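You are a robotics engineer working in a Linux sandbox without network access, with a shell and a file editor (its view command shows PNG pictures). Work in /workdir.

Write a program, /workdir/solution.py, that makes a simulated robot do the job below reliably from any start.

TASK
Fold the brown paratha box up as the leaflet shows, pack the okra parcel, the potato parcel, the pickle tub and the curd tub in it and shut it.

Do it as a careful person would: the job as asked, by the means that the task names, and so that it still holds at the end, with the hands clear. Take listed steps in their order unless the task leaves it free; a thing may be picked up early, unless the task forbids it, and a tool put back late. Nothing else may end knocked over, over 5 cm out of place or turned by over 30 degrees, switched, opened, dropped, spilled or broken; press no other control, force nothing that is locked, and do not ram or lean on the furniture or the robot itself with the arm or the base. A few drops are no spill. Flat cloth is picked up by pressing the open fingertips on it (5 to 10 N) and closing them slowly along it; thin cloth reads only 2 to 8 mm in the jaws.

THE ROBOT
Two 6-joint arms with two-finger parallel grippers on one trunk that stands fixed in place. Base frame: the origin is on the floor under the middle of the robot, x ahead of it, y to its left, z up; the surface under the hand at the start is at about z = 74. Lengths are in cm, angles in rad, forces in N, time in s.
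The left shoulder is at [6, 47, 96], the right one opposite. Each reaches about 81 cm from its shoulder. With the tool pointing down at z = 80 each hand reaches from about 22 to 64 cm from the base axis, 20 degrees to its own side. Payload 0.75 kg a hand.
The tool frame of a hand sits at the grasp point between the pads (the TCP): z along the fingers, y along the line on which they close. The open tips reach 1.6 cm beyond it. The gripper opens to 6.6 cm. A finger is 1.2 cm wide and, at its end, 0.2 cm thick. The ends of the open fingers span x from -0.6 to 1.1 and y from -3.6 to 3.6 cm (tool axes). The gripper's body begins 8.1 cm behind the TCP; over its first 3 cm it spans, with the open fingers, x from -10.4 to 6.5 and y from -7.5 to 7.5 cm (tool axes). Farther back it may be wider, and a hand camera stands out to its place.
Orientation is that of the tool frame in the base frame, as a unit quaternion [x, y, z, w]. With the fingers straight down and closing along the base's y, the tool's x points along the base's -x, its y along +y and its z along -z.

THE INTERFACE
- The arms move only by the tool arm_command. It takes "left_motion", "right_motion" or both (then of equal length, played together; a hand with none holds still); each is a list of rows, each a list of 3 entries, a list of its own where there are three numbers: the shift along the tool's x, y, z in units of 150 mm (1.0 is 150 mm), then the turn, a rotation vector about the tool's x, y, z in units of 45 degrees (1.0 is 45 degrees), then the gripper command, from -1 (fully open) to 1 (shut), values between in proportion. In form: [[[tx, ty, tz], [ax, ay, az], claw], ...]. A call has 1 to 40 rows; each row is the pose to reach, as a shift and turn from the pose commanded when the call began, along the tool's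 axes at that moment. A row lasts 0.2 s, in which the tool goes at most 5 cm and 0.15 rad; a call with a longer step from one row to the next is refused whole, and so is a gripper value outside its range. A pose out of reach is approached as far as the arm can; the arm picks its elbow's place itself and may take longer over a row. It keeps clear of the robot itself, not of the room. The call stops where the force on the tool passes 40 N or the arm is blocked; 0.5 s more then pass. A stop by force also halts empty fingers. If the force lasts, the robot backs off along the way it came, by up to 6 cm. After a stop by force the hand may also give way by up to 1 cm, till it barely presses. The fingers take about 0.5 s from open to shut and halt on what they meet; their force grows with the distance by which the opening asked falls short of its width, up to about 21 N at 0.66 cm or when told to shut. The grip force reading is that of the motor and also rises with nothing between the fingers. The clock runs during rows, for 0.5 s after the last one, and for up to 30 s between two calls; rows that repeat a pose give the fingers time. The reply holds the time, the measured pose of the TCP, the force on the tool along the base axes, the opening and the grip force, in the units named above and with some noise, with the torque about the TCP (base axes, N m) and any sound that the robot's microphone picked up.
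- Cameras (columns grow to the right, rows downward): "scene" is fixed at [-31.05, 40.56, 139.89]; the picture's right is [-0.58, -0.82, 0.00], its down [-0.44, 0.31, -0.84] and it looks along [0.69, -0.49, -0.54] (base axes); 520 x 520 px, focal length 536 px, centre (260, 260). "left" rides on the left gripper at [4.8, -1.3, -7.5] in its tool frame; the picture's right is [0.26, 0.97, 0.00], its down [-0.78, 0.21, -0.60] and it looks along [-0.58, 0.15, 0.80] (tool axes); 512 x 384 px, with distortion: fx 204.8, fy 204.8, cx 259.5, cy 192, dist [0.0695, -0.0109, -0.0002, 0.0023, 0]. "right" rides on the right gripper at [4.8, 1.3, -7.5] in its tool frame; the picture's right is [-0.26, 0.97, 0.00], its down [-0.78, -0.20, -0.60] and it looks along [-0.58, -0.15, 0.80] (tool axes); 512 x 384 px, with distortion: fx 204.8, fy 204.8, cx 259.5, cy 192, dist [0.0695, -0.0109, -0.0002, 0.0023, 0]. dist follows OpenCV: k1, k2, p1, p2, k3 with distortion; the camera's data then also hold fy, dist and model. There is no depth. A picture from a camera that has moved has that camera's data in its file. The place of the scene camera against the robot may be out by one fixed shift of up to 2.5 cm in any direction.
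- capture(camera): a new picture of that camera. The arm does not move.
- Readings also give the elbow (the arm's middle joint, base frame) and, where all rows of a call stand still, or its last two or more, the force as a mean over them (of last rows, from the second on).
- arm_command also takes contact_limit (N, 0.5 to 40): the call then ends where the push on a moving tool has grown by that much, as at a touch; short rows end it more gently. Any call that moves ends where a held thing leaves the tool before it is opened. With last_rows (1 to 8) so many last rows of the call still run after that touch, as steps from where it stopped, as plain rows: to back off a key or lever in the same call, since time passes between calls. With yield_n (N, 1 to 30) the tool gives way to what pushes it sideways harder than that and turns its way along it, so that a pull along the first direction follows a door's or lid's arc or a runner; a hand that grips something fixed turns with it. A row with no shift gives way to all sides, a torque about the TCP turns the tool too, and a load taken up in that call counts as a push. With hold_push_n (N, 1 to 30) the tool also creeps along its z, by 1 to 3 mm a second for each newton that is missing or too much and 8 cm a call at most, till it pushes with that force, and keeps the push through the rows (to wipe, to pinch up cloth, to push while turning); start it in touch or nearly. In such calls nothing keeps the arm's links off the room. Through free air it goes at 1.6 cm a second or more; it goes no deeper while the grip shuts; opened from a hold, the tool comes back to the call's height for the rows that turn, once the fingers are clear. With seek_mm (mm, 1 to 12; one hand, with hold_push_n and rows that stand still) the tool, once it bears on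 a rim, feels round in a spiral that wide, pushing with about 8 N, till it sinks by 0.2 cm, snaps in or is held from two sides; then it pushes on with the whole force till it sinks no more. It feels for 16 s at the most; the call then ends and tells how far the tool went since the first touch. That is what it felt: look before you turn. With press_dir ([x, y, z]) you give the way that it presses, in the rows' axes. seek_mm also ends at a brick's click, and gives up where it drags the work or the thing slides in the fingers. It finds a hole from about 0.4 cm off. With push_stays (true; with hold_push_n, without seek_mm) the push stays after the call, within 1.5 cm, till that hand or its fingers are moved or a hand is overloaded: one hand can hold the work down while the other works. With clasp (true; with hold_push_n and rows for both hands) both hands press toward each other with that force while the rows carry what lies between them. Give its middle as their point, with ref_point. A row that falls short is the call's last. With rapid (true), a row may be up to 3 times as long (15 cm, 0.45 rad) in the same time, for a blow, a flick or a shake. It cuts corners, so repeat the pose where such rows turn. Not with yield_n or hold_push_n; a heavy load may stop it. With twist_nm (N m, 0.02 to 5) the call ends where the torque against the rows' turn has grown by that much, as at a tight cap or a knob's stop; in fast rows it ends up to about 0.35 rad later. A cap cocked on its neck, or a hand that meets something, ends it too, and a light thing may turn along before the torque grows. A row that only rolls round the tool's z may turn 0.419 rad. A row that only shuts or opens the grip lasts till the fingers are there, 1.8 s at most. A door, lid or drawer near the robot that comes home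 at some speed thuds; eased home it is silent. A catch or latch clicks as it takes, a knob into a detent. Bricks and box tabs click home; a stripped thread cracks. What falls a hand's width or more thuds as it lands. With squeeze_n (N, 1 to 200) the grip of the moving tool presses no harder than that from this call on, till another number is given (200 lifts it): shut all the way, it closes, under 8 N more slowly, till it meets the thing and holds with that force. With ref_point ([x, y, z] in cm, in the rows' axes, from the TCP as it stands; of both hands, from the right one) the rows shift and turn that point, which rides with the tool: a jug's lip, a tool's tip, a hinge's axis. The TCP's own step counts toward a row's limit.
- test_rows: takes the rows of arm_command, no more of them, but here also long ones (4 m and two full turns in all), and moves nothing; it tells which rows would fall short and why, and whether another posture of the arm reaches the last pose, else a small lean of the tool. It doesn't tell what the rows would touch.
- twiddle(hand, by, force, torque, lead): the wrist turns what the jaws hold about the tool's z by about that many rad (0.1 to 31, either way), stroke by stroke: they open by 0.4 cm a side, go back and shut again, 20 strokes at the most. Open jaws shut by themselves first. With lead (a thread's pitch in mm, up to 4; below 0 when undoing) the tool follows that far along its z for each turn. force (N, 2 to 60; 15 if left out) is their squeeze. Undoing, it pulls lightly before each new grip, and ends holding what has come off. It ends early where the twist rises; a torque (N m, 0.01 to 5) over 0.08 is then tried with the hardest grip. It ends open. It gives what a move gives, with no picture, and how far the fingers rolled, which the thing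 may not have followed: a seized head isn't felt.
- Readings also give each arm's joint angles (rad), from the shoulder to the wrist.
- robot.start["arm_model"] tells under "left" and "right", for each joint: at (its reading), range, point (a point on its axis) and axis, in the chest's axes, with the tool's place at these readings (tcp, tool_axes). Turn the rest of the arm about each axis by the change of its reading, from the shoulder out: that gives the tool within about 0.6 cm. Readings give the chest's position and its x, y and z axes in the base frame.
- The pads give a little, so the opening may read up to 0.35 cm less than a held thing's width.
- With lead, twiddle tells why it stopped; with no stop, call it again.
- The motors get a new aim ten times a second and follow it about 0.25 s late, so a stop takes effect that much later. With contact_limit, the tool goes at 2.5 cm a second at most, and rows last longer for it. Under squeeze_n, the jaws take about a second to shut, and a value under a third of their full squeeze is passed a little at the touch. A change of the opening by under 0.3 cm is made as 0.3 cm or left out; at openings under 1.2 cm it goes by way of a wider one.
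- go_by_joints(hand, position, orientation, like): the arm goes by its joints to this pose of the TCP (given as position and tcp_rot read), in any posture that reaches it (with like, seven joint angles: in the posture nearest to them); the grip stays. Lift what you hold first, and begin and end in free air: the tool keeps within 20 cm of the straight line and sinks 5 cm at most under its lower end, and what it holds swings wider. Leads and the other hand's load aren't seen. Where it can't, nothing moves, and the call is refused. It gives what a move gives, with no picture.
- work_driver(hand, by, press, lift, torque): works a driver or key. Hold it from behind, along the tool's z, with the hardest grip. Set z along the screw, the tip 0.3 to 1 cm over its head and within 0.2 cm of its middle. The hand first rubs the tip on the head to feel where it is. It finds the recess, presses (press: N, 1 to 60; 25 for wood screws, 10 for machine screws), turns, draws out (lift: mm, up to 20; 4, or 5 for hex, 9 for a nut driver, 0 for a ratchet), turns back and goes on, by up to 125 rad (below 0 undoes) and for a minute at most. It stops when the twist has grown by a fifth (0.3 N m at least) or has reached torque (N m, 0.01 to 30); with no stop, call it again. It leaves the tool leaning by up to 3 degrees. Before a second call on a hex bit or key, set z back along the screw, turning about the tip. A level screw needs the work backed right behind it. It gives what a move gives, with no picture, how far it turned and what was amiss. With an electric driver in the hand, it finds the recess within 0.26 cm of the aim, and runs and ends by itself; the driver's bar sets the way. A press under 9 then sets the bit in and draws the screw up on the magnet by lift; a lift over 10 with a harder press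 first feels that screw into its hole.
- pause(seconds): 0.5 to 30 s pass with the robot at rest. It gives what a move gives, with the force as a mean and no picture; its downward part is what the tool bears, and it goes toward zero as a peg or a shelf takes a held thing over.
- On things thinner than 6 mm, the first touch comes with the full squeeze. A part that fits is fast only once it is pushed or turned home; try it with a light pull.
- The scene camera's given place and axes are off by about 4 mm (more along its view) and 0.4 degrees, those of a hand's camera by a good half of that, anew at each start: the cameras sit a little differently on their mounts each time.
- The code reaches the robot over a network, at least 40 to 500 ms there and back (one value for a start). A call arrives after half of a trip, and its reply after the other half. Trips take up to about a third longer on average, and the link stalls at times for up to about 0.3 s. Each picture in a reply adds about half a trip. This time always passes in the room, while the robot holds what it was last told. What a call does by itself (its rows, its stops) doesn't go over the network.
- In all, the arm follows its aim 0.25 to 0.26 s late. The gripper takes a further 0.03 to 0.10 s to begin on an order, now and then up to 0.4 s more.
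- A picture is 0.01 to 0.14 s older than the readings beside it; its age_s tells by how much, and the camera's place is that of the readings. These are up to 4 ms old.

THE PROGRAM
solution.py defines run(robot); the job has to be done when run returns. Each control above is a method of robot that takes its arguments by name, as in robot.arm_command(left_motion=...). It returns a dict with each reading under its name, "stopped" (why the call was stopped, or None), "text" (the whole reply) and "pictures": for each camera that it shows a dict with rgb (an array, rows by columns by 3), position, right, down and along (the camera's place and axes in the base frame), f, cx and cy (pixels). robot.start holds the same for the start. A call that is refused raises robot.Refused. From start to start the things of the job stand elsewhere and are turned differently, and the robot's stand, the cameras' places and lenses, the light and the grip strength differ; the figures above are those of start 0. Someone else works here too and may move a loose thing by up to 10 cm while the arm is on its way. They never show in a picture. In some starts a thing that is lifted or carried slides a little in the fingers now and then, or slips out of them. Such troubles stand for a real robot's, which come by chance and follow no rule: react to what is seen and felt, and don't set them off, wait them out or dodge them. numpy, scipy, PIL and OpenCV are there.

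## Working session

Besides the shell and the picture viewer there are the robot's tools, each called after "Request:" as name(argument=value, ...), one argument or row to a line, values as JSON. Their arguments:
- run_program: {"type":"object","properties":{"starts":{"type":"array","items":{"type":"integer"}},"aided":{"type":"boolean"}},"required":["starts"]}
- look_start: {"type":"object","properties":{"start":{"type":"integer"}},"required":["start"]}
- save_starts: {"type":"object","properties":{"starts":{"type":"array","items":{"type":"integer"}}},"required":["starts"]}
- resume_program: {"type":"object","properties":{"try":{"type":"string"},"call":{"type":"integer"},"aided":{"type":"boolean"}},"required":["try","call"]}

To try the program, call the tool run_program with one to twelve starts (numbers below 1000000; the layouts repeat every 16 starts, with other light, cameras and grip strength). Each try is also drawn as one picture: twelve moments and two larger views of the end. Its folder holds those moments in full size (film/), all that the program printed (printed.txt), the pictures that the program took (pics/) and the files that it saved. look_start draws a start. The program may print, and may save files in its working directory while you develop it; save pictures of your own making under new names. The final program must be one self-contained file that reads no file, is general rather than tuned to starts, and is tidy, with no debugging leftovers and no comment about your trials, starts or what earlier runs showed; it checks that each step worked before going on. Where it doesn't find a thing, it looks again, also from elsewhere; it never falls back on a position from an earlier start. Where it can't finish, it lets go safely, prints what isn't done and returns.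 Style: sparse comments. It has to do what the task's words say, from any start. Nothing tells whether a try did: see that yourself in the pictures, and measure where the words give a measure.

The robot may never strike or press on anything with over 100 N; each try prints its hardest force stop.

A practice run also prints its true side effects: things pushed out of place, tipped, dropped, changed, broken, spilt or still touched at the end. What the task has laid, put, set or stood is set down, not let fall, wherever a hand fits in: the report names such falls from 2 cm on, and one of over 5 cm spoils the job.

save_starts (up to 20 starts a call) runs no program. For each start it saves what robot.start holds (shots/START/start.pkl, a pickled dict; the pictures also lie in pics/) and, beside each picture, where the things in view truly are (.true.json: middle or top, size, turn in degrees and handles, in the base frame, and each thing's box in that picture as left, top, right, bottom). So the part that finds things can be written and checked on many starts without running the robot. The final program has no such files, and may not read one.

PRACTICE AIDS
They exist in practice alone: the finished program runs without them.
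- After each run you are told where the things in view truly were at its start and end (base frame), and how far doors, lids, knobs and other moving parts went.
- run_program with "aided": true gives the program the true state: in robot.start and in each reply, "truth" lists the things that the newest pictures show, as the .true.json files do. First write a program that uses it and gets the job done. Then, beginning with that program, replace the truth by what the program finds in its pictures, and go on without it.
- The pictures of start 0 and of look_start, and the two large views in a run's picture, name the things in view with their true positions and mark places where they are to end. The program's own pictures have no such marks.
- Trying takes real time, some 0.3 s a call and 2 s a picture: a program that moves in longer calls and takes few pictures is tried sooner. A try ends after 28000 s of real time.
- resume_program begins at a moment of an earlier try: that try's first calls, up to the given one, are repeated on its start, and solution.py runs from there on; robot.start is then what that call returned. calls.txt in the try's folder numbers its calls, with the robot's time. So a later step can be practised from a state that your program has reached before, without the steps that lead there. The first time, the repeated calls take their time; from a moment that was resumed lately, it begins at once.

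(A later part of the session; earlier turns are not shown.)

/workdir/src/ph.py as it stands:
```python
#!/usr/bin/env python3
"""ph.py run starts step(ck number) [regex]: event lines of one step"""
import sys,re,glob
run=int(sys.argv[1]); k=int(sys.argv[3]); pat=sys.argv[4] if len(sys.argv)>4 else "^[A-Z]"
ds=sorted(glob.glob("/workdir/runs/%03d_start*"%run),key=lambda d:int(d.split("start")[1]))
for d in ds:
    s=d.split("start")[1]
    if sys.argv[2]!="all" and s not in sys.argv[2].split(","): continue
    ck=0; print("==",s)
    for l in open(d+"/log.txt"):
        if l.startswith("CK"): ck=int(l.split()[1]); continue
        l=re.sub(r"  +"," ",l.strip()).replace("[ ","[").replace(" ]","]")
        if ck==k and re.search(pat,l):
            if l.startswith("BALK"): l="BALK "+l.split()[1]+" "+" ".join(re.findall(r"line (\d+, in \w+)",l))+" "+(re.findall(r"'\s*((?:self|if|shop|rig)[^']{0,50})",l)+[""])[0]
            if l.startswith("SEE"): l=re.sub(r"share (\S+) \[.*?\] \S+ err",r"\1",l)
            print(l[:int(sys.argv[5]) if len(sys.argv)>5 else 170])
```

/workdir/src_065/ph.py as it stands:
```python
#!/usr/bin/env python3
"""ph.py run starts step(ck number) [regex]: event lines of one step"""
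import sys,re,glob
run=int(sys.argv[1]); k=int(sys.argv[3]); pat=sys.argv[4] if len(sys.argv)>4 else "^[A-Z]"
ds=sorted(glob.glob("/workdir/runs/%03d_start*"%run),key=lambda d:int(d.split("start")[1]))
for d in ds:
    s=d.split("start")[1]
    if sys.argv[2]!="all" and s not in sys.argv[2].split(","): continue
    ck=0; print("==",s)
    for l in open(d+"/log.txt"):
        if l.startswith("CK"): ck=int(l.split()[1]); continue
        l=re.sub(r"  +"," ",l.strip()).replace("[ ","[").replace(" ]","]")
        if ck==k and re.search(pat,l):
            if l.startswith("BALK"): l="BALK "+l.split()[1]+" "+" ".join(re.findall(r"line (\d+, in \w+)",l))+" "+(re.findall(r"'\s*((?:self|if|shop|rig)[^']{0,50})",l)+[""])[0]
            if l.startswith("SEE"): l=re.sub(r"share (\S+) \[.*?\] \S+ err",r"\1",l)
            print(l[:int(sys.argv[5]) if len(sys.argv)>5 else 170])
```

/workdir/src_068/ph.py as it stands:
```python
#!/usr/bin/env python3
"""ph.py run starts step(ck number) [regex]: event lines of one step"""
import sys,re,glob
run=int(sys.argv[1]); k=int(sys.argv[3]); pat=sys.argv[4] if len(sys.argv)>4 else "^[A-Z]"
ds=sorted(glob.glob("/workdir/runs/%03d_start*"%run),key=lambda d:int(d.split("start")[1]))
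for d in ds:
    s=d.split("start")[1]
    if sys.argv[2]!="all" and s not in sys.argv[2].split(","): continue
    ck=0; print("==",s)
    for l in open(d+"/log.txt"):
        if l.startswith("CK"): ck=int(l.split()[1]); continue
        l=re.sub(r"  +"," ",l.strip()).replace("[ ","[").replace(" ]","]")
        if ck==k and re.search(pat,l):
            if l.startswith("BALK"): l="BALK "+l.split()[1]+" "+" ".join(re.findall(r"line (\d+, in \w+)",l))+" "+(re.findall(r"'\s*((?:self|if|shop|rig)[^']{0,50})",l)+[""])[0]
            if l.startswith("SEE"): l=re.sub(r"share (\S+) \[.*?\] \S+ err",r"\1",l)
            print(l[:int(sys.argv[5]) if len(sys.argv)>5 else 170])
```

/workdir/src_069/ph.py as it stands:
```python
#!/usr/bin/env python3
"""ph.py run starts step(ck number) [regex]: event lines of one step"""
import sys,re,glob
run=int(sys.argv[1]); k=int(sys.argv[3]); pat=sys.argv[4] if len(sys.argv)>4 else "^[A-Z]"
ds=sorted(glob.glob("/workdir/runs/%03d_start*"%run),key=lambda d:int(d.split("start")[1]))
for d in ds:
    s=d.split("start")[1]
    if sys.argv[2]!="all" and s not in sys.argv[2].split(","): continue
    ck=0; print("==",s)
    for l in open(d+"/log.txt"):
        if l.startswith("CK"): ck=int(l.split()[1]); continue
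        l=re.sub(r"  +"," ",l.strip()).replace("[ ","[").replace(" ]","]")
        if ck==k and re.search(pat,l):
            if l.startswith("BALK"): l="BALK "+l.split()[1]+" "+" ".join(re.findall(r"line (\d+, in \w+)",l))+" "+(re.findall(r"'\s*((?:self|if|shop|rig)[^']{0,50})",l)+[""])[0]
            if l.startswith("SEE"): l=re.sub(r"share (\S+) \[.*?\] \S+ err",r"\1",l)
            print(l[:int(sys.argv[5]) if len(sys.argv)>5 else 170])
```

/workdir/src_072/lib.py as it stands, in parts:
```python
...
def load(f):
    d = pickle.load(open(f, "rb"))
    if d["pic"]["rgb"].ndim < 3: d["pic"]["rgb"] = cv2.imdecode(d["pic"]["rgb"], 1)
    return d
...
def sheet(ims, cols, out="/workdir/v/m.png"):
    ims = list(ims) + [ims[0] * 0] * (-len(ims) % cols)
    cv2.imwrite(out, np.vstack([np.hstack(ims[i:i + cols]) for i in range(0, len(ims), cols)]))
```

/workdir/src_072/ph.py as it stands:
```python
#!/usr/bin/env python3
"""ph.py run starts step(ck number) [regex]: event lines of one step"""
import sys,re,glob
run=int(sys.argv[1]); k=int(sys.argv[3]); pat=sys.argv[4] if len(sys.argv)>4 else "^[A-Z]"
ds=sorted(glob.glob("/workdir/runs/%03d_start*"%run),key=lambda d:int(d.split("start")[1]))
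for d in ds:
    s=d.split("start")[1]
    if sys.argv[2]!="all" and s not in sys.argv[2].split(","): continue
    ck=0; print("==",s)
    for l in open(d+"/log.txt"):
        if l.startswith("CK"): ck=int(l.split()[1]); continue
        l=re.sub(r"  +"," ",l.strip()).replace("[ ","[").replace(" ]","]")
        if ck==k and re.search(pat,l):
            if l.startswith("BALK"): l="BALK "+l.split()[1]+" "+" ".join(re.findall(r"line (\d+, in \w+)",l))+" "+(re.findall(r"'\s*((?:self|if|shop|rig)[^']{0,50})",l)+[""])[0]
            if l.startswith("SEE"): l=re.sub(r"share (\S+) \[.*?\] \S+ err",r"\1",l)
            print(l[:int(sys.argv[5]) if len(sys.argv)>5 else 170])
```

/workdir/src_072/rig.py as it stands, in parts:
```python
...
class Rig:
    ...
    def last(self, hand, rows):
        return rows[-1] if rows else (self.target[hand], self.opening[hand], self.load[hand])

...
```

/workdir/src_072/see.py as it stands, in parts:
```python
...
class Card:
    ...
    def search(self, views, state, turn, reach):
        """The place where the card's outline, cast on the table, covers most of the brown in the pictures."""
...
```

View /workdir/v/m.png

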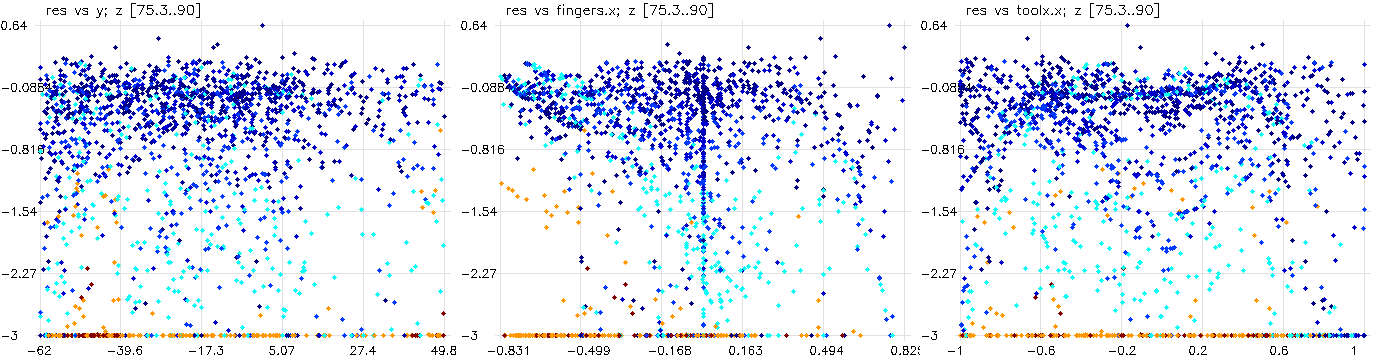

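```bash
cd /workdir/src; ./folds.py 072 35 1 | tr '|' '\n' | tail -11; ./ph.py 072 35 5 "PLAN|BALK|FAIL|SEE" 200 | head -30
```

```text
 rs@200[k0 i1.2 d0.12] 0/0>20/0>0 
 rs@214[k0 i0.9 d0.21] 0/0>20/0>0 
 rs@230[k10 i0.9 d0.13] 0/0>20/0>0 
 rs@242[k0 i0.7 d0.19] 0/0>-/0>0 
 rs@255[k0 i0.7 d0.14] 0/0>-/0>0 
 rs@268[k0 i0.9 d0.13] 0/0>20/0>0 
 rs@281[k10 i1.1 d0.14] 0/0>20/8>8 
 rs@295[k10 i1.2 d0.81] 7/8>55/58>25 
 rs@309[k10 i1.6 d2.13] 25/25>64/71>35 
 rs@322[k10 i2.0 d2.85] 33/35>87/96>47 
 BALK329
== 35
PLAN 531 roll the front wall over and latch it here (-25, 12) slack -4.1 room 1.0 -> [33. -21.5 -4.01] (0, 0, 1)
SEE 533 r3 1.00 [-0.13 -0.64] -0.9
SEE 545 r1 0.99 [-0.02 -0.63] -1.2 fw=23/13 ls=87/87
PLAN 545 roll the front wall over and latch it here (-33, 12) slack -1.2 room 0.7 -> [33. -21.5 -4.01] (0, 0, 1)
SEE 547 r2 1.00 [-0.11 -0.5] -0.9 fw=23/13 ls=87/87
SEE 558 r1 0.96 [0.1 -0.57] -0.3 fw=23/13 ls=88/87
PLAN 558 roll the front wall over and latch it here (-33, 12) slack -1.0 room 0.6 -> [33. -21.5 -4.01] (0, 0, 1)
SEE 560 r2 1.00 [-0.03 -0.55] -0.0 fw=22/13 ls=87/87
SEE 568 r1 0.95 [0.11 -0.57] -0.3 fw=22/13 ls=88/87
SEE 573 l1 0.41 [-2.35 -1.06] -31.1 fw=21/13 ls=90/87 rs=43/42
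BALK 573 1158, in carry_out 1427, in do 
PLAN 575 roll the front wall over and latch it here (-25, 0) slack -0.3 room -4.5 -> [33. -21.5 -4.01] (0, 0, 1)
SEE 578 r1 0.96 [-0.06 -0.62] 0.1 fw=21/13 ls=88/87 rs=42/42
SEE 580 r2 0.97 [-0.03 -0.62] -0.4 fw=19/13 ls=88/87 rs=41/42
SEE 582 r3 1.00 [-0.1 -0.62] -0.1 fw=19/13
SEE 591 r1 0.96 [0.1 -0.77] -0.4 fw=19/13 ls=88/87
PLAN 591 roll the front wall over and latch it here (-25, 12) slack -1.5 room 0.3 -> [33. -21.5 -4.01] (0, 0, 1)
SEE 593 r2 1.00 [-0.02 -0.61] -0.2 fw=19/13 ls=88/87
SEE 604 r1 0.96 [0.03 -0.81] -0.9 fw=19/13 ls=88/87
PLAN 604 roll the front wall over and latch it here (-33, 12) slack -1.1 room 0.3 -> [33. -21.5 -4.01] (0, 0, 1)
SEE 606 r2 0.99 [-0.07 -0.68] -0.6 fw=19/13 ls=88/87
SEE 614 r1 0.96 [0.09 -0.73] -0.4 fw=19/13 ls=88/87
SEE 619 l1 0.89 [0.12 -0.35] 0.6 fw=15/13 ls=88/87 rs=42/42
BALK 637 1438, in do 1417, in follow self.follow([self.rolling(k, angle) for angle in angle
PLAN 641 roll the front wall over and latch it here (-33, 12) slack -0.5 room 0.5 -> [33. -20. 0.] (0, 0, 1)
SEE 644 r1 0.98 [-0.05 -0.4] -0.4 fw=45/50 iw=88/80 ls=83/82 lfe=70/81 rs=42/47 rfe=65/80
SEE 652 r1 0.98 [0.05 -0.69] -0.3 fw=45/50 iw=88/80 ls=90/90 lfe=70/88 rs=42/47 rfe=65/80
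SEE 657 l1 0.79 [0.11 -0.44] -0.5 fw=48/50 iw=88/80 ls=92/90 lfe=70/88 rs=45/47 rfe=65/80
SEE 696 r1 0.91 [0.12 -0.61] -1.0 fw=90/90 ls=90/90 rs=90/42 rfe=90/116
```

```bash
cd /workdir/src; ./ph.py 072 32,36 9 "PLAN|BALK|FAIL|ROUTE|BRING" 150 | head -50
```

```text
== 32
PLAN 730 pack the box here (-12,) slack 2.0 room 4.6 -> [35. -26. 20.06] (0, 0, 1)
ROUTE 745 okra parcel left (0, 0) [43.85 25.25 74.4 58.] [28. 0. 74. 0.]
BRING 758 okra parcel True 4.38
ROUTE 761 okra parcel right (0, 0) [28.25 -0.25 74. 178.01] [36.79 -31.34 74.2 110.99]
BRING 776 okra parcel True 4.38
ROUTE 779 potato parcel left (0, 0) [40.35 19.6 74.4 60.] [28. 0. 74. 0.]
BRING 794 potato parcel True 4.4
ROUTE 797 potato parcel right (0, 0) [28.15 -0.1 74. 182.01] [34.69 -25.88 74.2 110.99]
BRING 810 potato parcel True 4.4
ROUTE 813 pickle tub left (0, 0) [54.25 19. 74.4 58.] [34. -2. 74. 30.]
BRING 826 pickle tub True 4.6
ROUTE 829 pickle tub right (0, 0) [34.1 -2.25 74. 156.01] [36.2 -19.46 74.2 170.99]
BRING 842 pickle tub True 4.7
ROUTE 845 pickle tub right (12, 0) [36.05 -19.06 74.2 141.01] [34.04 -20.29 74.2 169.95]
BALK 849 1942, in fetch 889, in move self.move((p, R), hand=hand, step=1.0)
ROUTE 854 pickle tub right (-12, 0) [35.8 -18.81 74.2 171.01] [34.04 -20.29 74.2 169.95]
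BRING 861 pickle tub False 1.9
BRING 861 pickle tub False 1.9
ROUTE 867 pickle tub right (24, 0) [36.63 -19.11 74.2 69.01] [34.04 -20.29 74.2 169.95]
BALK 871 2108, in new 1944, in fetch 
ROUTE 875 pickle tub right (0, 0) [36.68 -18.96 74.2 189.01] [34.04 -20.29 74.2 169.95]
BRING 888 pickle tub True 4.67
ROUTE 891 pickle tub right (12, 0) [34.19 -20.04 74.2 169.01] [36.55 -19.29 74.2 170.05]
BRING 901 pickle tub True 4.67
ROUTE 904 curd tub left (0, 0) [50.55 12.85 74.4 58.] [34. -2. 74. 30.]
BRING 921 curd tub True 4.65
ROUTE 924 curd tub right (0, 0) [34. -2.35 74. 148.01] [29.6 -21.83 74.2 170.05]
BRING 937 curd tub True 4.75
== 36
PLAN 1161 pack the box here (0,) slack 0.9 room 4.1 -> [36. -26. 20.06] (0, 0, 1)
ROUTE 1178 potato parcel left (0, 0) [57.7 17.4 74.4 328.02] [34. 0. 74. 0.]
BRING 1190 potato parcel True 4.37
ROUTE 1193 okra parcel left (0, -19) [63.35 13.9 74.4 148.01] [57.2 17.74 74.4 148.01]
ROUTE 1203 okra parcel left (-12, 0) [57.2 17.39 74.4 148.01] [42. -2. 74. 0.]
BRING 1220 okra parcel True 4.39
ROUTE 1225 okra parcel right (0, 0) [43.35 -2.35 74. 182.01] [38.18 -31.62 74.2 110.79]
ROUTE 1228 okra parcel right (0, 0) [42.2 -1.35 74. 176.01] [38.18 -31.62 74.2 110.79]
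BRING 1241 okra parcel True 4.39
ROUTE 1244 potato parcel right (0, 0) [34. 0. 74. 178.01] [36.1 -26.15 74.2 110.79]
BRING 1255 potato parcel True 4.39
ROUTE 1258 pickle tub left (24, 0) [56.9 3.35 74.4 210.02] [36. 8. 74. 30.]
BRING 1272 pickle tub True 4.67
ROUTE 1275 pickle tub right (-12, 0) [36. 8.1 74. 148.01] [37.63 -19.74 74.2 170.79]
BRING 1288 pickle tub True 4.67
ROUTE 1291 pickle tub right (0, 0) [37.63 -19.49 74.2 201.01] [37.8 -21.08 74.2 201.45]
BRING 1301 pickle tub True 4.67
ROUTE 1304 curd tub left (-12, 0) [51. 7.15 74.4 418.03] [36. 8. 74. 30.]
BRING 1315 curd tub True 4.76
ROUTE 1318 curd tub right (-12, 0) [35.9 7.85 74. 144.01] [30.51 -22.54 74.2 200.4]
```

```bash
cd /workdir/src; ./ph.py 072 all 9 "recheck" 200 | sed 's/recheck 0.00//' | awk '/==/{printf "\n%s",$0;next}{ $1=""; printf " |%s",$0}' | sed -E 's/ [a-z]+=[-0-9]+\/[-0-9]+//g' | cut -c1-420
```

```text
== 24 | 1322 [-0.41 -0.29] 1.5 | 1338 [-0.41 -0.29] 1.5 | 1360 [-0.41 -0.29] 1.5 | 1375 [-0.41 -0.29] 1.5 | 1391 [-0.41 -0.29] 1.5 | 1405 [-0.41 -0.29] 1.5 | 1421 [-0.41 -0.29] 1.5 | 1435 [-0.41 -0.29] 1.5
== 26 | 1274 [0.44 1.06] 1.1 | 1288 [0.44 1.06] 1.1 | 1304 [0.4 -0.34] -0.4 | 1320 [0.4 -0.34] -0.4 | 1336 [0.4 -0.34] -0.4 | 1352 [0.4 -0.34] -0.4 | 1376 [0.4 -0.34] -0.4 | 1390 [0.4 -0.34] -0.4
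== 28
== 29 | 931 [0.58 0.53] 0.5 | 948 [0.58 0.53] 0.5 | 967 [0.58 0.53] 0.5 | 981 [0.58 0.53] 0.5 | 999 [0.58 0.53] 0.5 | 1017 [0.58 0.53] 0.5 | 1035 [0.58 0.53] 0.5
== 30 | 909 [-0.06 -0.42] -0.9 | 926 [-0.06 -0.42] -0.9 | 942 [-0.06 -0.42] -0.9 | 958 [-0.06 -0.42] -0.9 | 978 [-0.06 -0.42] -0.9 | 993 [-0.06 -0.42] -0.9 | 1010 [-0.06 -0.42] -0.9 | 1024 [-0.06 -0.42] -0.9
== 31 | 778 [-0.27 0.29] 0.4 | 794 [-0.27 0.29] 0.4 | 808 [-0.27 0.29] 0.4 | 825 [-0.27 0.29] 0.4 | 840 [-0.27 0.29] 0.4 | 856 [-0.27 0.29] -0.6 | 872 [-0.27 0.29] -0.6 | 888 [-0.27 0.29] -0.6
== 32 | 761 [0.11 -0.02] 1.0 | 779 [0.11 -0.02] 1.0 | 797 [0.11 -0.02] 1.0 | 813 [0.11 -0.02] 1.0 | 829 [0.11 -0.02] 1.0 | 845 [-2.06 -0.82] -0.1 | 864 [-1.96 -1.12] -0.1 | 891 [0.46 -0.23] 0.0 | 904 [0.56 -0.63] 0.0 | 924 [0.56 -0.63] 0.0 | 940 [0.56 -0.63] 0.0
== 34 | 812 [0.3 0.23] 0.0 | 828 [0.3 0.23] 0.0 | 845 [0.3 0.23] 0.0 | 864 [0.3 0.23] 0.0 | 879 [0.3 0.23] 0.0
== 35 | 1158 [0.09 -0.39] -1.2 | 1174 [0.09 -0.39] -1.2 | 1188 [0.09 -0.39] -1.2 | 1207 [0.09 -0.69] -1.2 | 1223 [0.09 -0.69] -1.2 | 1237 [0.04 -0.67] -0.2 | 1252 [0.21 -0.83] -1.8
== 36 | 1193 [-0.68 -0.5] -0.2 | 1203 [-0.68 -0.5] -0.2 | 1223 [-0.48 0.6] -0.2 | 1244 [-0.48 0.7] -0.2 | 1258 [-0.48 0.7] -0.2 | 1275 [-0.48 0.7] -0.2 | 1291 [-0.23 -0.65] 0.4 | 1304 [-0.23 -0.65] 0.4 | 1318 [-0.7 0.49] -0.6 | 1334 [-0.42 -0.82] -0.8 | 1347 [-0.42 -0.82] -0.8
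== 37
== 38
```

```bash
cd /workdir/src; cat see.py
```

```text
def box_panels():
    """name: (parent, point on the hinge, direction in which it lies flat, outline), in the axes of the box floor."""
    def both(*half):
        return list(half) + [(-x, y) for x, y in half[::-1]]

    panels = {
        "floor": (None, (0, 0), (0, 0), both((9.6, -9.95), (9.6, 9.95))),
        "front wall": ("floor", (0, 9.95), (0, 1), both((9.55, 9.95), (9.55, 15.15))),
        "wall top": ("front wall", (0, 15.15), (0, 1), both((9.24, 15.15), (9.24, 15.6))),
        "inner wall": ("wall top", (0, 15.6), (0, 1), both((9.24, 15.6), (9.24, 20.69))),
        "back wall": ("floor", (0, -9.95), (0, -1), both((9.55, -15.23), (9.55, -9.95))),
        "lid": ("back wall", (0, -15.23), (0, -1), both((9.24, -34.45), (9.24, -15.23))),
        "lid flap": ("lid", (0, -34.45), (0, -1), both((7.7, -38.94), (9.0, -34.45))),
    }
    for s, side in ((1, "left"), (-1, "right")):
        def mirrored(*points):
            return [(s * x, y) for x, y in points][::s]

        panels[side + " side"] = ("floor", (9.6 * s, 0), (s, 0), mirrored((9.6, -9.7), (14.79, -9.7), (14.79, 9.7), (9.6, 9.7)))
        panels[side + " front ear"] = (side + " side", (0, 9.7), (0, 1),
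                                       mirrored((9.8, 9.7), (14.79, 9.7), (14.79, 13.5), (13.67, 15.71), (9.8, 15.71)))
        panels[side + " back ear"] = (side + " side", (0, -9.7), (0, -1),
                                      mirrored((9.8, -15.45), (13.67, -15.45), (14.79, -13.5), (14.79, -9.7), (9.8, -9.7)))
        panels[side + " lid wing"] = ("lid", (9.24 * s, 0), (s, 0), mirrored(
            (9.24, -34.04), (13.76, -32.22), (13.76, -20.6), (12.16, -17.66), (10.56, -16.04), (9.24, -15.65)))
    return panels


class Card:
    """The box as hinged panels. Its state is x, y, lift, two tilts and the heading, then each hinge's angle."""

    PANELS = box_panels()
    NAMES = list(PANELS)

    def __init__(self):
        self.state, self.locked = np.zeros(5 + len(self.NAMES)), []
        self.hinges = [(self.NAMES.index(parent), vec(*point, 0), np.cross(vec(*out, 0), UP))
                       for parent, point, out, _ in self.PANELS.values() if parent]
        self.outlines = [np.array([(x, y, 0.0) for x, y in panel[3]]) for panel in self.PANELS.values()]
        self.bounds = np.zeros((len(self.NAMES), 6, 3))
        edges, faces = [], []
        for k, corners in enumerate(self.outlines):
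            for j, (a, b) in enumerate(zip(corners, np.roll(corners, -1, 0))):
                along, length = unit(b - a), np.linalg.norm(b - a)
                self.bounds[k, j] = along[1], -along[0], along[0] * a[1] - along[1] * a[0]
                hinged = [i for i, (parent, point, axis) in enumerate(self.hinges, 1) if k in (i, parent)
                          and np.linalg.norm(np.cross(a - point, axis)) + np.linalg.norm(np.cross(b - point, axis)) < 0.05]
                if hinged in ([], [k]):
                    edges += [(k, bool(hinged), *(a + s * along), *along) for s in np.arange(0.3, length - 0.2, 0.5)]
            grid = np.mgrid[-15:15:1.0, -39:21:1.0, 1:2].reshape(3, -1).T + (0.5, 0.3, 0)
            faces += [(k, x, y, 0) for x, y, _ in grid[(grid @ self.bounds[k, :len(corners)].T < -0.4).all(1)]]
        edges += [(0, 0, s * x, 9.51, 0, 1, 0, 0) for s in (1, -1) for x in np.arange(4, 7, 0.5)]
        edges, faces = np.array(edges), np.array(faces)
        tabs = (edges[:, 3] > 20.68) & (np.abs(np.abs(edges[:, 2]) - 5.35) < 1.75)
        edges[tabs, 3] += 0.2
        self.edge_panel, self.creased, self.edge, self.tangent = edges[:, 0].astype(int), edges[:, 1] > 0, edges[:, 2:5], edges[:, 5:]
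        self.face_panel, self.face = faces[:, 0].astype(int), faces[:, 1:]

    def index(self, name):
        return 5 + self.NAMES.index(name)

    def __getitem__(self, name):
        return math.degrees(self.state[self.index(name)])

    def __setitem__(self, name, angle):
        self.state[self.index(name)] = math.radians(angle)

    @property
    def centre(self):
        return vec(*self.state[:2], TABLE)

    @property
    def heading(self):
        return wrap(self.state[5])

    def at(self, x, y, z=0.0):
        return self.centre + self.towards(x, y, z)

    def towards(self, x, y, z=0.0):
        return rot_z(self.heading) @ vec(x, y, z)

    @property
    def place(self):
        return vec(*self.state[:2], self.heading)

    def posed(self, place=None, angles=()):
        """A copy of the box at another place (x, y, heading) or with other angles."""
        other = copy.copy(self)
        other.state = self.state.copy()
        other.state[[0, 1, 5]] = self.place if place is None else place
        for name in angles:
            other[name] = angles[name]
        return other

    def rim(self):
        return self.placed(self.edge_panel[::4], self.edge[::4])

    def frames(self, state=None):
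        state = self.state if state is None else state
        R, t = [rot((state[3], state[4], 0)) @ rot_z(state[5])], [state[:3] + (0, 0, TABLE + 0.1)]
        for (parent, point, axis), angle in zip(self.hinges, state[6:]):
            R.append(R[parent] @ rot(axis * angle))
            t.append(t[parent] + (R[parent] - R[-1]) @ point)
        return np.array(R), np.array(t)

    def placed(self, panel, points, state=None):
        R, t = self.frames(state)
        return np.einsum("...ij,...j->...i", R[panel], points) + t[panel]

    def hidden(self, points, eye, state):
        R, t = self.frames(state)
        a, b = np.einsum("kij,ki->kj", R, eye - t)[:, None], (points - t[:, None]) @ R
        hit = a + (b - a) * (a[..., 2:] / (a[..., 2:] - b[..., 2:] + 1e-12))
        hit[..., 2] = 1
        inside = (hit @ self.bounds.transpose(0, 2, 1) <= 1e-9).all(2)
        return (inside & (a[..., 2] * b[..., 2] < 0) & (np.abs(b[..., 2]) > 0.12)).any(0)

    def outline_in(self, view, state, least=0.5):
        """The edge points in view, with those of creases bent by `least`: which they are, their pixels and normals,
        and the pixels that each stands for."""
        points = self.placed(self.edge_panel, self.edge, state)
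        pixels = view.project(points)
        along = view.project(self.placed(self.edge_panel, self.edge + 0.5 * self.tangent, state)) - pixels
        length = np.linalg.norm(along, axis=1) + 1e-9
        seen = (view.sample(view.clear, pixels) > 0.5) & (points[:, 0] > TRUNK + 0.5)
        seen &= ~(self.creased & (np.abs(state[5 + self.edge_panel]) < least))
        seen[seen] = ~self.hidden(points[seen], view.p, state)
        return np.flatnonzero(seen), pixels[seen], along[seen, ::-1] * (1, -1) / length[seen, None], length[seen]

    def score(self, view, state):
        """How well a state explains the picture: edges where it has them, and card where its faces are."""
        which, pixels, normals, length = self.outline_in(view, state, 0.17)
        edge = view.edge_profile(pixels, normals, vec(-1.2, 0, 1.2)).max(1)
        edge = edge ** 2 / (edge ** 2 + 0.04 ** 2)
        bent = np.where(self.creased[which], np.clip(3 * np.abs(state[5 + self.edge_panel[which]]) - 0.5, 0, 1), 1)
        crowd = np.zeros(np.add(view.clear.shape, 2) // 2, np.float32)
        np.add.at(crowd, tuple(np.round(pixels[:, ::-1].T / 2).astype(int)), length * bent)
        length = length / np.maximum(view.sample(cv2.GaussianBlur(crowd, (7, 7), 1.2), pixels / 2) / np.maximum(length, 6) / 0.11, 1)
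        gain = bent * (edge - np.where(self.creased[which], 0.34, 0.4))
        return gain @ length + 4 * np.minimum(view.card_at(self.placed(self.face_panel, self.face, state)), 0).sum()

    def matches(self, view, state, window):
        """The picture's edges near those of the box: the points, where they are seen, the normals and the weights."""
        which, pixels, normals, _ = self.outline_in(view, state)
        offsets = np.linspace(-window, window, int(4 * window) + 1)
        profile = view.edge_profile(pixels, normals, offsets)
        best = (profile / (1 + (offsets / window) ** 2)).argmax(1)
        strength = profile[np.arange(len(best)), best]
        found = (strength > 0.03) & (best > 0) & (best < len(offsets) - 1)
        return which, pixels + offsets[best, None] * normals, normals, found * np.minimum(strength / 0.08, 1)

    def misfit(self, view, state, which, goal, normals):
        return ((view.project(self.placed(self.edge_panel[which], self.edge[which], state)) - goal) * normals).sum(1)

    def refine(self, views, state, spread, windows, first=None):
        """Draws the edges onto those of the pictures; `spread` tells how far each part of the state may be off `first`.
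        Also gives the points found in the last picture, and their share."""
        free, first = np.flatnonzero(spread), state if first is None else first
        for window in windows:
            matches = [self.matches(view, state, window) for view in views]
            error, *moved = [np.concatenate([self.misfit(view, state + d, *match[:3]) for view, match in zip(views, matches)])
                             for d in [0, *1e-4 * np.eye(len(state))[free]]]
            slopes, scale = (moved - error).T / 1e-4, max(0.7, window / 4)
            prior, step = (4 * scale / spread[free]) ** 2, np.zeros(len(free))
            for k in range(6):
                weight = np.concatenate([match[3] for match in matches]) / (1 + ((error + slopes @ step) / scale / (1 + 2 / 2 ** k)) ** 2)
                step = -np.linalg.solve(slopes.T * weight @ slopes + np.diag(prior), slopes.T * weight @ error + prior * (state - first)[free])
            state = state.copy()
            state[free] += step
        *points, weight = matches[-1]
        good = (np.abs(self.misfit(views[-1], state, *points)) < 1.2) & (weight > 0)
        return state, [part[good] for part in points], good.sum() / max(len(good), 1)

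    def search(self, views, state, turn, reach):
        """The place where the card's outline, cast on the table, covers most of the brown in the pictures."""
        cell, half = 0.5, 90
        size = half + int(reach / cell)
        grid = np.mgrid[-size:size + 1, -size:size + 1, 0:1].reshape(3, -1).T * cell + (state[0], state[1], TABLE)
        brown = sum(view.card_at(grid) for view in views).reshape(2 * size + 1, -1)
        best, eye = (-np.inf, state), views[0].p
        for angle in np.radians(np.arange(-turn, turn + 1, 2.5)):
            trial = state + angle * np.eye(len(state))[5]
            shadow = np.zeros((2 * half + 1,) * 2, np.float32)
            for k, corners in enumerate(self.outlines):
                rays = self.placed(k, corners, trial) - eye
                cast = eye + rays * ((TABLE - eye[2]) / np.minimum(rays[:, 2:], -3))
                cv2.fillConvexPoly(shadow, np.round((cast[:, 1::-1] - state[1::-1]) / cell + half).astype(np.int32), 1.0)
            _, top, _, (j, i) = cv2.minMaxLoc(cv2.matchTemplate(brown.astype(np.float32), shadow, cv2.TM_CCORR))
            if top > best[0]:
                trial[:2] += (vec(i, j) + half - size) * cell
                best = top, trial
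        return best[1]

    def hunt(self, view, state):
        """A few places nearby at which the edges in view fall well on edges of the picture."""
        which, _, normals, _ = (part[::2] for part in self.outline_in(view, state))
        maps = view.edge_maps(8)
        kind = np.round(np.arctan2(normals[:, 1], normals[:, 0]) / math.pi * 8).astype(int) % 8
        points = self.placed(self.edge_panel[which], self.edge[which], state) - state[:3]
        shifts, turns = np.mgrid[-10:10.1:0.5, -10:10.1:0.5, 0:1].transpose(1, 2, 3, 0), np.arange(-0.3, 0.31, 0.05)
        scores = []
        for turn in turns:
            pixels = np.clip(view.project(state[:3] + points @ rot_z(-turn) + shifts), 0, np.subtract(maps.shape[:0:-1], 1)).astype(int)
            scores.append(maps[kind, pixels[..., 1], pixels[..., 0]].sum(-1))
        scores = np.array(scores)
        peaks = np.argwhere(scores == maximum_filter(scores, 5))
        best = peaks[np.argsort(-scores[tuple(peaks.T)])[:6]]
        return [state + np.append(shifts[i, j, 0, :2], turns[k]) @ np.eye(len(state))[[0, 1, 5]] for k, i, j in best]

    def merit(self, views, state):
        """The score of a state, less what it costs to differ from what was expected."""
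        doubt = 35 * np.minimum(np.abs(state - self.state)[6:], 0.4).sum() + 4 * min(np.linalg.norm((state - self.state)[:2]), 4)
        return sum(self.score(view, state) for view in views) - doubt

    def scan(self, views, state, name, low, high):
        trials = np.tile(state, (len(range(low, high + 1, 4)) + 1, 1))
        trials[1:, self.index(name)] = np.radians(range(low, high + 1, 4))
        return max(trials, key=lambda trial: self.merit(views, trial))

    def track(self, views, unsure):
        """Updates the state from pictures; `unsure` gives the range of each hinge that has been worked on.
        Returns the share of the edges in the last picture that were found."""
        spread = np.r_[3, 3, 0, 0, 0, 0.2, np.full(len(self.hinges), 0.03)]
        spread[[self.index(name) for name in self.locked]] = 0
        spread[[self.index(name) for name in unsure]] = 0.12
        placing, results = spread * (np.arange(len(spread)) < 6), []

        def settle(start):
            if any(np.abs(start - result[3]).max() < 0.1 for result in results):
                return
            state = start
            for _ in range(2 if unsure else 1):
                for name, (low, high) in unsure.items():
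                    state = self.scan(views, state, name, low, high)
                first = np.where(np.abs(state - self.state) < 0.2, self.state, state)
                state, _, share = self.refine(views, state, spread, (7, 4, 3, 2), first)
            results.append((self.merit(views, state), share, state, start))

        for windows in ((7, 5), (20, 14, 9, 5)):
            settle(self.refine(views, self.state, placing, windows)[0])
        if max(result[:2] for result in results)[1] < 0.93:
            settle(self.refine(views, self.search(views[-1:], self.state, 30, 13), placing, (14, 9, 5))[0])
            found = [self.refine(views, state, placing, (7, 5))[0] for state in self.hunt(views[-1], self.state)]
            for state in sorted(found, key=lambda state: -self.merit(views, state))[:2]:
                settle(state)
        state = max(results, key=lambda result: result[0])[2]
        self.state, _, share = self.refine(views[-1:], state, placing / 10, (3, 2))
        return share


class View:
    """A picture of a hand's camera, rid of its distortion, with the camera's true place."""

    FINGERS = ([(194, 166), (200, 180), (160, 383), (0, 383), (0, 246)], [(328, 132), (511, 138), (511, 383), (462, 383), (328, 150)])

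    def __init__(self, picture, arm, tints):
        self.arm, self.joints = arm, picture["joints"]
        u, _, vt = np.linalg.svd(np.column_stack([picture["right"], picture["down"], picture["along"]]))
        self.read = np.array(picture["position"], float), u @ vt
        self.place()
        self.focal, self.middle = vec(picture["f"], picture["fy"]), vec(picture["cx"], picture["cy"])
        K = np.array([[self.focal[0], 0, self.middle[0]], [0, self.focal[1], self.middle[1]], [0, 0, 1]])
        raw = np.asarray(picture["rgb"], np.uint8)
        maps = cv2.initUndistortRectifyMap(K, np.array(picture["dist"], float), None, K, raw.shape[1::-1], cv2.CV_32FC1)
        self.rgb = cv2.remap(raw, *maps, cv2.INTER_CUBIC, borderMode=cv2.BORDER_REPLICATE)
        clear = np.ones(raw.shape[:2], np.uint8)
        for finger in np.array(self.FINGERS):
            cv2.fillPoly(clear, [finger if picture["camera"] == "right" else finger * (-1, 1) + (516, 0)], 0)
        clear = self.open = cv2.remap(cv2.erode(clear, np.ones((21, 21))), *maps, cv2.INTER_NEAREST)

        logs = np.log(cv2.GaussianBlur(self.rgb.astype(np.float32), (0, 0), 0.8) + 4)
        light, red, yellow = logs.mean(2), logs[..., 0] - logs[..., 1], logs[..., 1] - logs[..., 2]
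        lit = (clear > 0) & (light > 3.7)
        tints += np.histogram2d(red[lit], yellow[lit], 100, [(-0.3, 0.7)] * 2)[0]
        counts = cv2.GaussianBlur(tints, (0, 0), 2)
        tint = np.add(np.unravel_index((counts[25:, 22:] * counts[:-25, :-22]).argmax(), (75, 78)), (25.5, 22.5)) / 100 - 0.3
        red, yellow = red - float(tint[0]), yellow - float(tint[1])
        warmth = red + yellow
        card = (warmth > -0.2) & (warmth < 0.55) & (np.abs(red - 0.7 * yellow) < 0.14)
        light -= np.median(light[card & lit]) if (card & lit).sum() > 2000 else np.median(light[lit]) + 0.15
        dark = cv2.morphologyEx(np.uint8(light < -1.0), cv2.MORPH_OPEN, np.ones((7, 7)))
        self.clear = np.int8(cv2.erode(clear, np.ones((5, 5)), borderValue=0) > cv2.dilate(dark, np.ones((11, 11))))
        self.evidence = np.where(card, self.clear, -self.clear)
        off = np.hypot(*(cv2.GaussianBlur(c, (0, 0), 1) for c in (red + 0.25, yellow + 0.22)))
        self.bare = self.clear * (off < 0.06) * (light < 0.4)

        near = cv2.dilate(cv2.medianBlur(np.uint8(card), 3), np.ones((5, 5))) * np.float32(self.clear)
        slopes = [[cv2.Sobel(c, cv2.CV_32F, *d, scale=0.125) for d in ((1, 0), (0, 1))] for c in (light, 1.2 * warmth)]
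        self.tensor = [cv2.GaussianBlur(sum(s[i] * s[j] for s in slopes), (0, 0), 0.9) * near for i, j in ((0, 0), (0, 1), (1, 1))]
        self.colours = light, red, yellow

    def slim(self):
        """Keeps only what the map of the table is made of."""
        self.rgb = self.tensor = self.colours = None

    def place(self, error=None):
        self.p, self.R = self.arm.camera(self.joints, *self.read, error)

    def project(self, points):
        q = (points - self.p) @ self.R
        return np.where(q[..., 2:] > 1, q[..., :2] / np.maximum(q[..., 2:], 1) * self.focal + self.middle, -1e3)

    def cast(self, pixels, height):
        """Where the rays through these pixels meet a level plane."""
        flat = (np.asarray(pixels, float) - self.middle) / self.focal
        rays = np.concatenate([flat, np.ones_like(flat[..., :1])], -1) @ self.R.T
        return self.p + rays * (height - self.p[2]) / np.minimum(rays[..., 2:], -1e-3)

    @staticmethod
    def sample(image, pixels):
        return map_coordinates(image, [pixels[..., 1], pixels[..., 0]], np.float32, order=1)

    def card_at(self, points):
        """1 where card is seen, -1 where something else is, and 0 where the robot is in the way."""
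        return self.sample(self.evidence, self.project(points)) * (points[..., 0] > TRUNK + 0.5)

    def edge_maps(self, count):
        """For each of some directions, how much each pixel speaks for an edge across it nearby."""
        maps = []
        for x, y in map(polar, np.arange(count) * 180 / count):
            power = np.float32(x * x * self.tensor[0] + 2 * x * y * self.tensor[1] + y * y * self.tensor[2])
            edge = cv2.GaussianBlur(cv2.dilate(power / (power + 0.04 ** 2), np.ones((3, 3))), (0, 0), 1.5)
            maps.append((edge - 0.35) * self.clear)
        return np.array(maps)

    def edge_profile(self, pixels, normals, offsets):
        along = pixels[:, None] + offsets[:, None] * normals[:, None]
        xx, xy, yy = (self.sample(image, along) for image in self.tensor)
        x, y = normals[:, :1], normals[:, 1:]
        return np.sqrt(np.maximum(x * x * xx + 2 * x * y * xy + y * y * yy, 0))
```

```bash
cd /workdir/src; for s in 28 38 24 37; do echo "== $s"; awk '/^CK/{ck=$2} /MOVED/ && ck<9 {print "ck"ck, $0}' /workdir/runs/072_start$s/log.txt | sed -E 's/ +/ /g; s/err .*gap/gap/' | cut -c1-230 | head -4;  awk '/^CK/{ck=$2} /^[0-9]/ {if (match($0,/\| \[[^]]*\] -?[0-9]+ [0-9.]+ /)) {s=substr($0,RSTART,RLENGTH); n=split(s,a," "); if (a[n]>8) print "ck"ck,$1,s}}' /workdir/runs/072_start$s/log.txt | head -3; done; grep -h "side effects" /workdir/runs/072_start*/*.txt | head
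```

```text
== 28
ck5 697 t967.4 r 2 at [ 46.94 -23.11 77.03] gap 0.08 32.5 | [38.1, -19.0, 74.1] -27 fw=52 iw=94 lbe=-10 lfe=-16 ls=90 rs=16 wt=12 MOVED leaflet [66.0, -22.3, 87.3] y-85 t0
ck6 1037 | [50.2, -4.4, 86.8] 1 31 
ck6 1039 | [60.6, -15.3, 106.2] -88 55 
ck6 1041 | [67.9, -17.8, 101.6] -72 47 
== 38
ck6 789 t1261.8 r 15 at [ 39.51 -32.98 90.41] gap 6.5 0.1 | [38.4, -6.3, 74.2] 0 1 bw=-3 ls=19 l=2 lf=17 rbe=-36 rs=90 MOVED leaflet [64.5, -17.9, 87.3] y-97 t0
ck8 944 t1552.6 r 10 at [ 32.53 -29.33 89.45] gap 6.55 0.1 | [52.2, -11.5, 93.0] -25 66 bw=-2 ls=21 l=-7 lf=18 rbe=-36 rs=91 MOVED leaflet [65.1, -17.7, 87.3] y-99 t0
ck1 244 | [26.7, -9.9, 90.4] -5 23 
ck1 248 | [23.7, -20.2, 102.0] 13 77 
ck1 250 | [31.9, -9.5, 79.1] -38 24 
== 24
ck1 47 t91.5 r 11 at [ 37.86 -24.3 75.54] gap 0.43 0.5 | [41.3, -14.3, 74.1] -14 MOVED okra parcel [56.6, 20.6, 75.7] y143 t0 MOVED potato parcel [51.1, 24.5, 75.7] y145 t0 MOVED pickle tub [49.6, 10.4, 76.0] y144 t0 MOVED curd tu
ck1 77 t132.8 r 11 at [ 38.88 -24.32 75.53] gap 0.43 0.1 | [40.7, -15.1, 74.1] -14 ls=6 MOVED pickle tub [49.4, 10.5, 76.0] y144 t0 MOVED curd tub [43.6, 14.7, 76.0] y144 t0
ck1 123 t194.6 r 2 at [ 49.14 -19.46 75.49] gap 6.51 0.0 | [39.8, -14.6, 74.1] -17 ls=33 MOVED okra parcel [56.4, 20.5, 75.7] y143 t0
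ck1 137 t219.8 r 27 at [ 38.68 -15.9 90.35] gap 6.55 0.0 | [39.5, -14.2, 74.1] -17 lbe=-24 lfe=-24 ls=89 MOVED okra parcel [56.4, 20.8, 75.7] y142 t0 MOVED potato parcel [51.0, 24.8, 75.7] y144 t0 MOVED pickle tub [49.3, 10.8, 76.
== 37
ck5 466 t834.7 r 2 at [ 34.2 -25.2 75.64] gap 0.63 0.0 | [38.6, -22.2, 74.1] 5 fw=26 iw=87 wt=2 MOVED pickle tub [49.7, 0.8, 75.8] y137 t0 MOVED curd tub [44.5, 5.7, 75.8] y137 t0
ck5 479 t866.5 r 1 at [ 33.05 -26.07 75.65] gap 0.45 0.1 | [35.5, -20.5, 74.1] -3 fw=26 iw=87 wt=2 MOVED potato parcel [53.0, 14.6, 75.6] y138 t0
ck6 765 t1311.1 r 19 at [ 46.25 -25.77 75.56] gap 0.38 0.1 | [44.0, -19.2, 74.1] 2 fw=47 iw=90 llw=1 wt=16 MOVED okra parcel [60.2, 13.8, 75.6] y146 t0 MOVED potato parcel [54.6, 17.5, 75.6] y148 t0 MOVED pickle tub [53.6, 3.4, 75
```

```bash
cd /workdir/src; ./lg.py 072 38 228 250 rs,ls | cut -c1-150; ./lg.py 072 28 1024 1040 rlw,llw,lf,l,bw | cut -c1-150;  ./lg.py 072 24 36 50 rs,ls | cut -c1-150
```

```text
SEE 230 r1 share 1.00 [ 38.2 -11.84] -7 err [ 0.1 -0.04] 0.4 ls=10/18 rbe=-0/-37
231 r7 10.9,2.1,15.5 e0.2,-0.4,-0.1 F-6,-7,-1 g6.5/0  | 38.1,-11.8 -7 ls=18 rs=92
SEE 232 r2 share 1.00 [ 37.69 -11.79] -8 err [-0.41 0.01] -1.1 ls=19/18 rbe=-0/-37
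PLAN 232 fold the left side here (0, 2) slack 1.5 room 2.8
233 r4 11.7,2.1,2.2 e-0.0,-0.1,-0.2 F0,2,2 g6.5/0  | 38.1,-11.8 -7 ls=18 rs=92
234 r3 11.0,2.1,1.6 e-0.2,-0.1,-0.6 F7,8,-3 g6.5/0  | 37.6,-11.8 -7 ls=18 rs=92
235 r1 11.1,2.1,2.0 e-0.1,-0.1,-0.2 F1,-0,-3 g6.5/0  | 37.6,-11.8 -7 ls=18 rs=92
236 r2 11.0,1.9,1.4 e-0.2,-0.3,-0.3 F-0,-1,8 g6.5/0  | 37.5,-11.8 -7 ls=17 rs=92
237 r2 11.0,1.9,1.4 e-0.2,-0.3,-0.3 F4,3,16 g6.5/0  | 37.5,-11.8 -7 ls=17 rs=92
TAKE 237 left side rest 19 inside 1.7 depth 1.80 skew 0
238 r5 10.6,2.0,1.9 e-0.1,-0.3,-0.2 F10,5,19 g6.32/9  | 37.5,-11.8 -7 ls=29 rs=92
239 r4 10.1,1.9,2.3 e-0.1,-0.3,-0.3 F6,3,25 g6.16/10  | 37.5,-11.8 -7 ls=41 rs=92
240 r4 9.6,1.9,2.7 e-0.1,-0.3,-0.2 F6,2,22 g5.85/8  | 37.5,-11.8 -7 ls=53 rs=92
241 r4 9.3,1.9,2.8 e0.1,-0.3,-0.2 F6,5,22 g5.41/8  | 37.5,-11.8 -7 ls=63 rs=92
242 r4 9.0,1.9,2.9 e0.4,-0.3,-0.3 F8,-1,28 g4.99/9  | 37.4,-11.8 -7 ls=72 rs=92
BEND 242 to 70
243 r5 10.1,2.0,3.1 e-0.1,-0.4,-0.5 F-1,1,6 g5.69/0 STOP3:force | 36.8,-12.0 -6 ls=35 rs=91
244 r17 10.2,1.9,15.9 e-0.3,0.4,0.3 F3,6,-2 g6.5/0  | 26.7,-9.9 -5 23 ls=35 rs=91
SEE 247 r1 share 0.29 [38.89 -7.79] -10 err [12.19 2.41] -3.5 ls=33/35 rbe=-0/-37
248 r14 7.7,-3.3,24.1 e0.3,0.0,0.1 F6,4,-2 g6.53/1 the right upper arm leant on something,  | 23.7,-20.2 13 77 ls=29 rs=91
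SEE 249 r1 share 0.03 [37.12 0.54] -33 err [13.52 20.74] -45.9 l=-0/66 ls=8/29 rbe=-0/-37
250 r4 18.0,-6.9,23.9 e0.3,-0.1,-0.1 F-3,-4,-1 g6.5/0  | 31.9,-9.5 -38 24 ls=35 rs=91
SEE 1024 r2 share 0.99 [39.78 -4.18] 0 err [ 0.18 -0.18] -0.7 fw=42/50 wt=26/12 iw=83/94 rlw=19/19
PLAN 1024 fold the right lid wing here (0, -2) slack 1.7 room 4.7
1025 r4 -11.4,-28.2,2.4 e-0.1,-0.0,0.0 F2,1,2 g6.48/0  | 39.6,-4.0 1 llw=93 lf=60 rlw=19
1026 r3 -10.4,-28.3,2.0 e-0.0,-0.1,-0.1 F-3,-2,1 g6.48/0  | 39.7,-4.0 1 llw=93 lf=60 rlw=19
1027 r2 -10.3,-28.3,1.5 e-0.0,-0.1,-0.2 F-2,-1,8 g6.48/0  | 39.7,-4.0 1 llw=93 lf=60 rlw=19
1028 r2 -10.3,-28.3,1.5 e-0.0,-0.1,-0.2 F-2,0,16 g6.48/0  | 39.7,-4.0 1 llw=93 lf=60 rlw=19
1029 r3 -10.2,-28.3,1.5 e0.0,-0.1,-0.2 F-2,-1,20 g6.4/7  | 39.6,-4.0 1 llw=93 lf=60 rlw=19
TAKE 1029 right lid wing rest 19 inside 2.1 depth 1.53 skew 0
1030 r4 -9.9,-28.3,1.8 e0.0,-0.1,-0.2 F-3,-0,24 g6.28/10  | 39.6,-4.0 1 llw=93 lf=60 rlw=29
1031 r4 -9.5,-28.3,2.2 e0.0,-0.1,-0.2 F-5,0,26 g6.04/10  | 39.6,-4.0 1 llw=93 lf=60 rlw=41
1032 r4 -9.1,-28.3,2.5 e0.0,-0.1,-0.2 F-3,0,27 g5.72/9  | 39.6,-4.0 1 llw=93 lf=60 rlw=54
1033 r4 -8.7,-28.3,2.7 e-0.1,-0.1,-0.2 F-5,-1,27 g5.28/8  | 39.6,-4.0 1 llw=93 lf=60 rlw=65
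1034 r4 -8.3,-28.3,2.8 e-0.2,-0.1,-0.2 F-6,1,27 g4.72/10  | 39.6,-4.0 1 llw=93 lf=60 rlw=76
1035 r4 -7.7,-28.3,2.6 e-0.2,-0.1,-0.4 F-3,-0,24 g3.96/0  | 39.6,-4.0 1 llw=93 lf=60 rlw=94
BEND 1035 to 91
1036 r7 -8.6,-28.3,3.4 e0.1,-0.1,-0.3 F8,2,13 g6.32/0  | 39.7,-4.0 1 llw=93 lf=60 rlw=46
1037 r18 -9.9,-27.9,15.4 e-0.2,-0.2,-0.2 F-5,-1,0 g6.48/0  | 50.2,-4.4 1 31 bw=-4 llw=93 l=-8 lf=59 rlw=46
SEE 1038 r1 share 0.42 [49.31 6.27] -22 err [-0.99 10.67] -22.6 fw=42/50 wt=26/12 iw=83/94 bw=1/-4 l=-2/-8 rlw=9/46
1039 r15 -2.2,-27.0,24.0 e-0.1,-0.2,-0.0 F-5,5,0 g6.44/0  | 60.6,-15.3 -88 55 bw=11 llw=93 l=13 lf=59 rlw=46
SEE 1040 r1 share 0.10 [ 51.41 -16.45] -36 err [-9.19 -1.15] 51.9 fw=42/50 wt=26/12 iw=83/94 bw=1/11 l=-2/13 rlw=8/46
37 l10 -14.6,44.9,27.0 e-0.2,-0.1,0.0 F-4,-1,-1 g6.59/0  | 42.5,-11.5 -16 
CAL 38 16 True worst 4.5 prior 2.9
39 l13 -12.0,9.2,26.9 e-0.5,-0.2,-0.1 F-4,5,-1 g6.59/0  | 42.5,-11.5 -16 
CAL 40 17 True worst 4.5 prior 3.0
41 l26 -9.6,2.6,27.0 e-0.0,-0.1,0.0 F-5,7,-2 g6.59/0  | 42.5,-11.5 -16 
CAL 42 18 True worst 4.5 prior 3.0
SEE 42 calibrated [ 42.34 -11.58] -16 err [-0.16 -0.08] 0.4
PLAN 42 fold the left side here (0, -2) slack 2.0 room -1.3 -> [ 40. -18.5 -15.62] (0, -7)
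43 l14 -25.7,44.3,28.1 e-0.0,0.1,0.1 F3,0,2 g6.59/0  | 42.5,-11.5 -16 
44 r12 -0.3,-6.9,15.6 e-0.2,-0.2,0.0 F-2,-4,0 g6.59/0  | 42.5,-11.5 -16 
SEE 45 r1 share 0.98 [ 42.41 -11.58] -16 err [-0.09 -0.08] 0.3
46 r4 -0.0,-7.0,2.6 e0.0,-0.3,0.1 F-0,1,1 g0.39/0  | 42.5,-11.5 -16 
47 r11 -0.9,-10.5,1.5 e-0.5,0.5,-0.2 F2,7,3 g0.43/0  | 41.3,-14.3 -14 MOVED okra parcel [56.6, 20.6, 75.7] y143 t0 MOVED potato parcel [51.1, 24.5, 75
48 r1 -0.8,-10.8,1.5 e-0.9,0.6,-0.2 F-0,6,2 g0.35/0  | 41.3,-14.3 -14 
49 r1 -1.0,-11.0,2.2 e-0.1,-0.3,-0.3 F3,3,-4 g0.39/0  | 41.3,-14.4 -14 
50 r2 -0.6,-10.9,8.5 e-0.2,-0.0,-0.2 F0,-1,-3 g0.39/0  | 41.3,-14.4 -14 
```

```bash
cd /workdir/src; python3 - <<'EOF'
from lib import *
ims=[load(f)["pic"]["rgb"][::-1,::-1,::-1].copy() for f in ("/workdir/runs/072_start38/p0247.pkl","/workdir/runs/072_start38/p0249.pkl","/workdir/runs/072_start28/p1038.pkl","/workdir/runs/072_start28/p1040.pkl")]
sheet([np.uint8(255*(i/255.)**0.6) for i in ims],2)
EOF
cat > h1.py <<'EOF'
import glob,re
for d in sorted(glob.glob("/workdir/runs/0[4-7]*_start*")):
    try: L=open(d+"/log.txt").read().split("\n")
    except: continue
    up=False; n=0; last=""
    for i,l in enumerate(L):
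        if l.startswith("TAKE"): n+=1; last=l
        m=re.search(r"\| \[(\S+), (\S+), (\S+)\]",l)
        if m:
            z=float(m[3])
            if z>77.5 and not up: print(d.split("/")[-1],l.split()[0],"z",z,last[:60])
            up=z>77.5 if z>77.5 or z<74.5 else up
    tot=globals().get("tot",0)+n
print(tot)
EOF
python3 h1.py; ls /workdir/runs/072_start38 | grep -v "^p[0-9]"
```

```text
064_start1 464 z 77.6 TAKE 369 front wall rest 38 inside 2.0 depth 3.51 skew 0
065_start11 574 z 96.2 TAKE 563 left lid wing rest 46 inside 3.3 depth 3.25 skew 0
065_start13 814 z 80.2 TAKE 804 right lid wing rest 88 inside 4.2 depth 4.54 skew 0
065_start6 629 z 95.8 TAKE 617 left lid wing rest 40 inside 3.2 depth 3.10 skew 0
065_start7 747 z 96.0 TAKE 734 right lid wing rest 22 inside 2.2 depth 1.76 skew 0
068_start15 608 z 87.9 TAKE 601 right lid wing rest 22 inside 2.2 depth 1.68 skew 0
072_start28 1037 z 86.8 TAKE 1029 right lid wing rest 19 inside 2.1 depth 1.53 skew 
072_start38 244 z 90.4 TAKE 237 left side rest 19 inside 1.7 depth 1.80 skew 0
072_start38 928 z 84.9 TAKE 921 right lid wing rest 12 inside 1.6 depth 0.92 skew 0
1199
calls.txt
ck1.pkl
ck10.pkl
ck11.pkl
ck2.pkl
ck3.pkl
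ck4.pkl
ck5.pkl
ck6.pkl
ck7.pkl
ck8.pkl
ck9.pkl
film
film.png
log.txt
pics
printed.txt
solution.py
```

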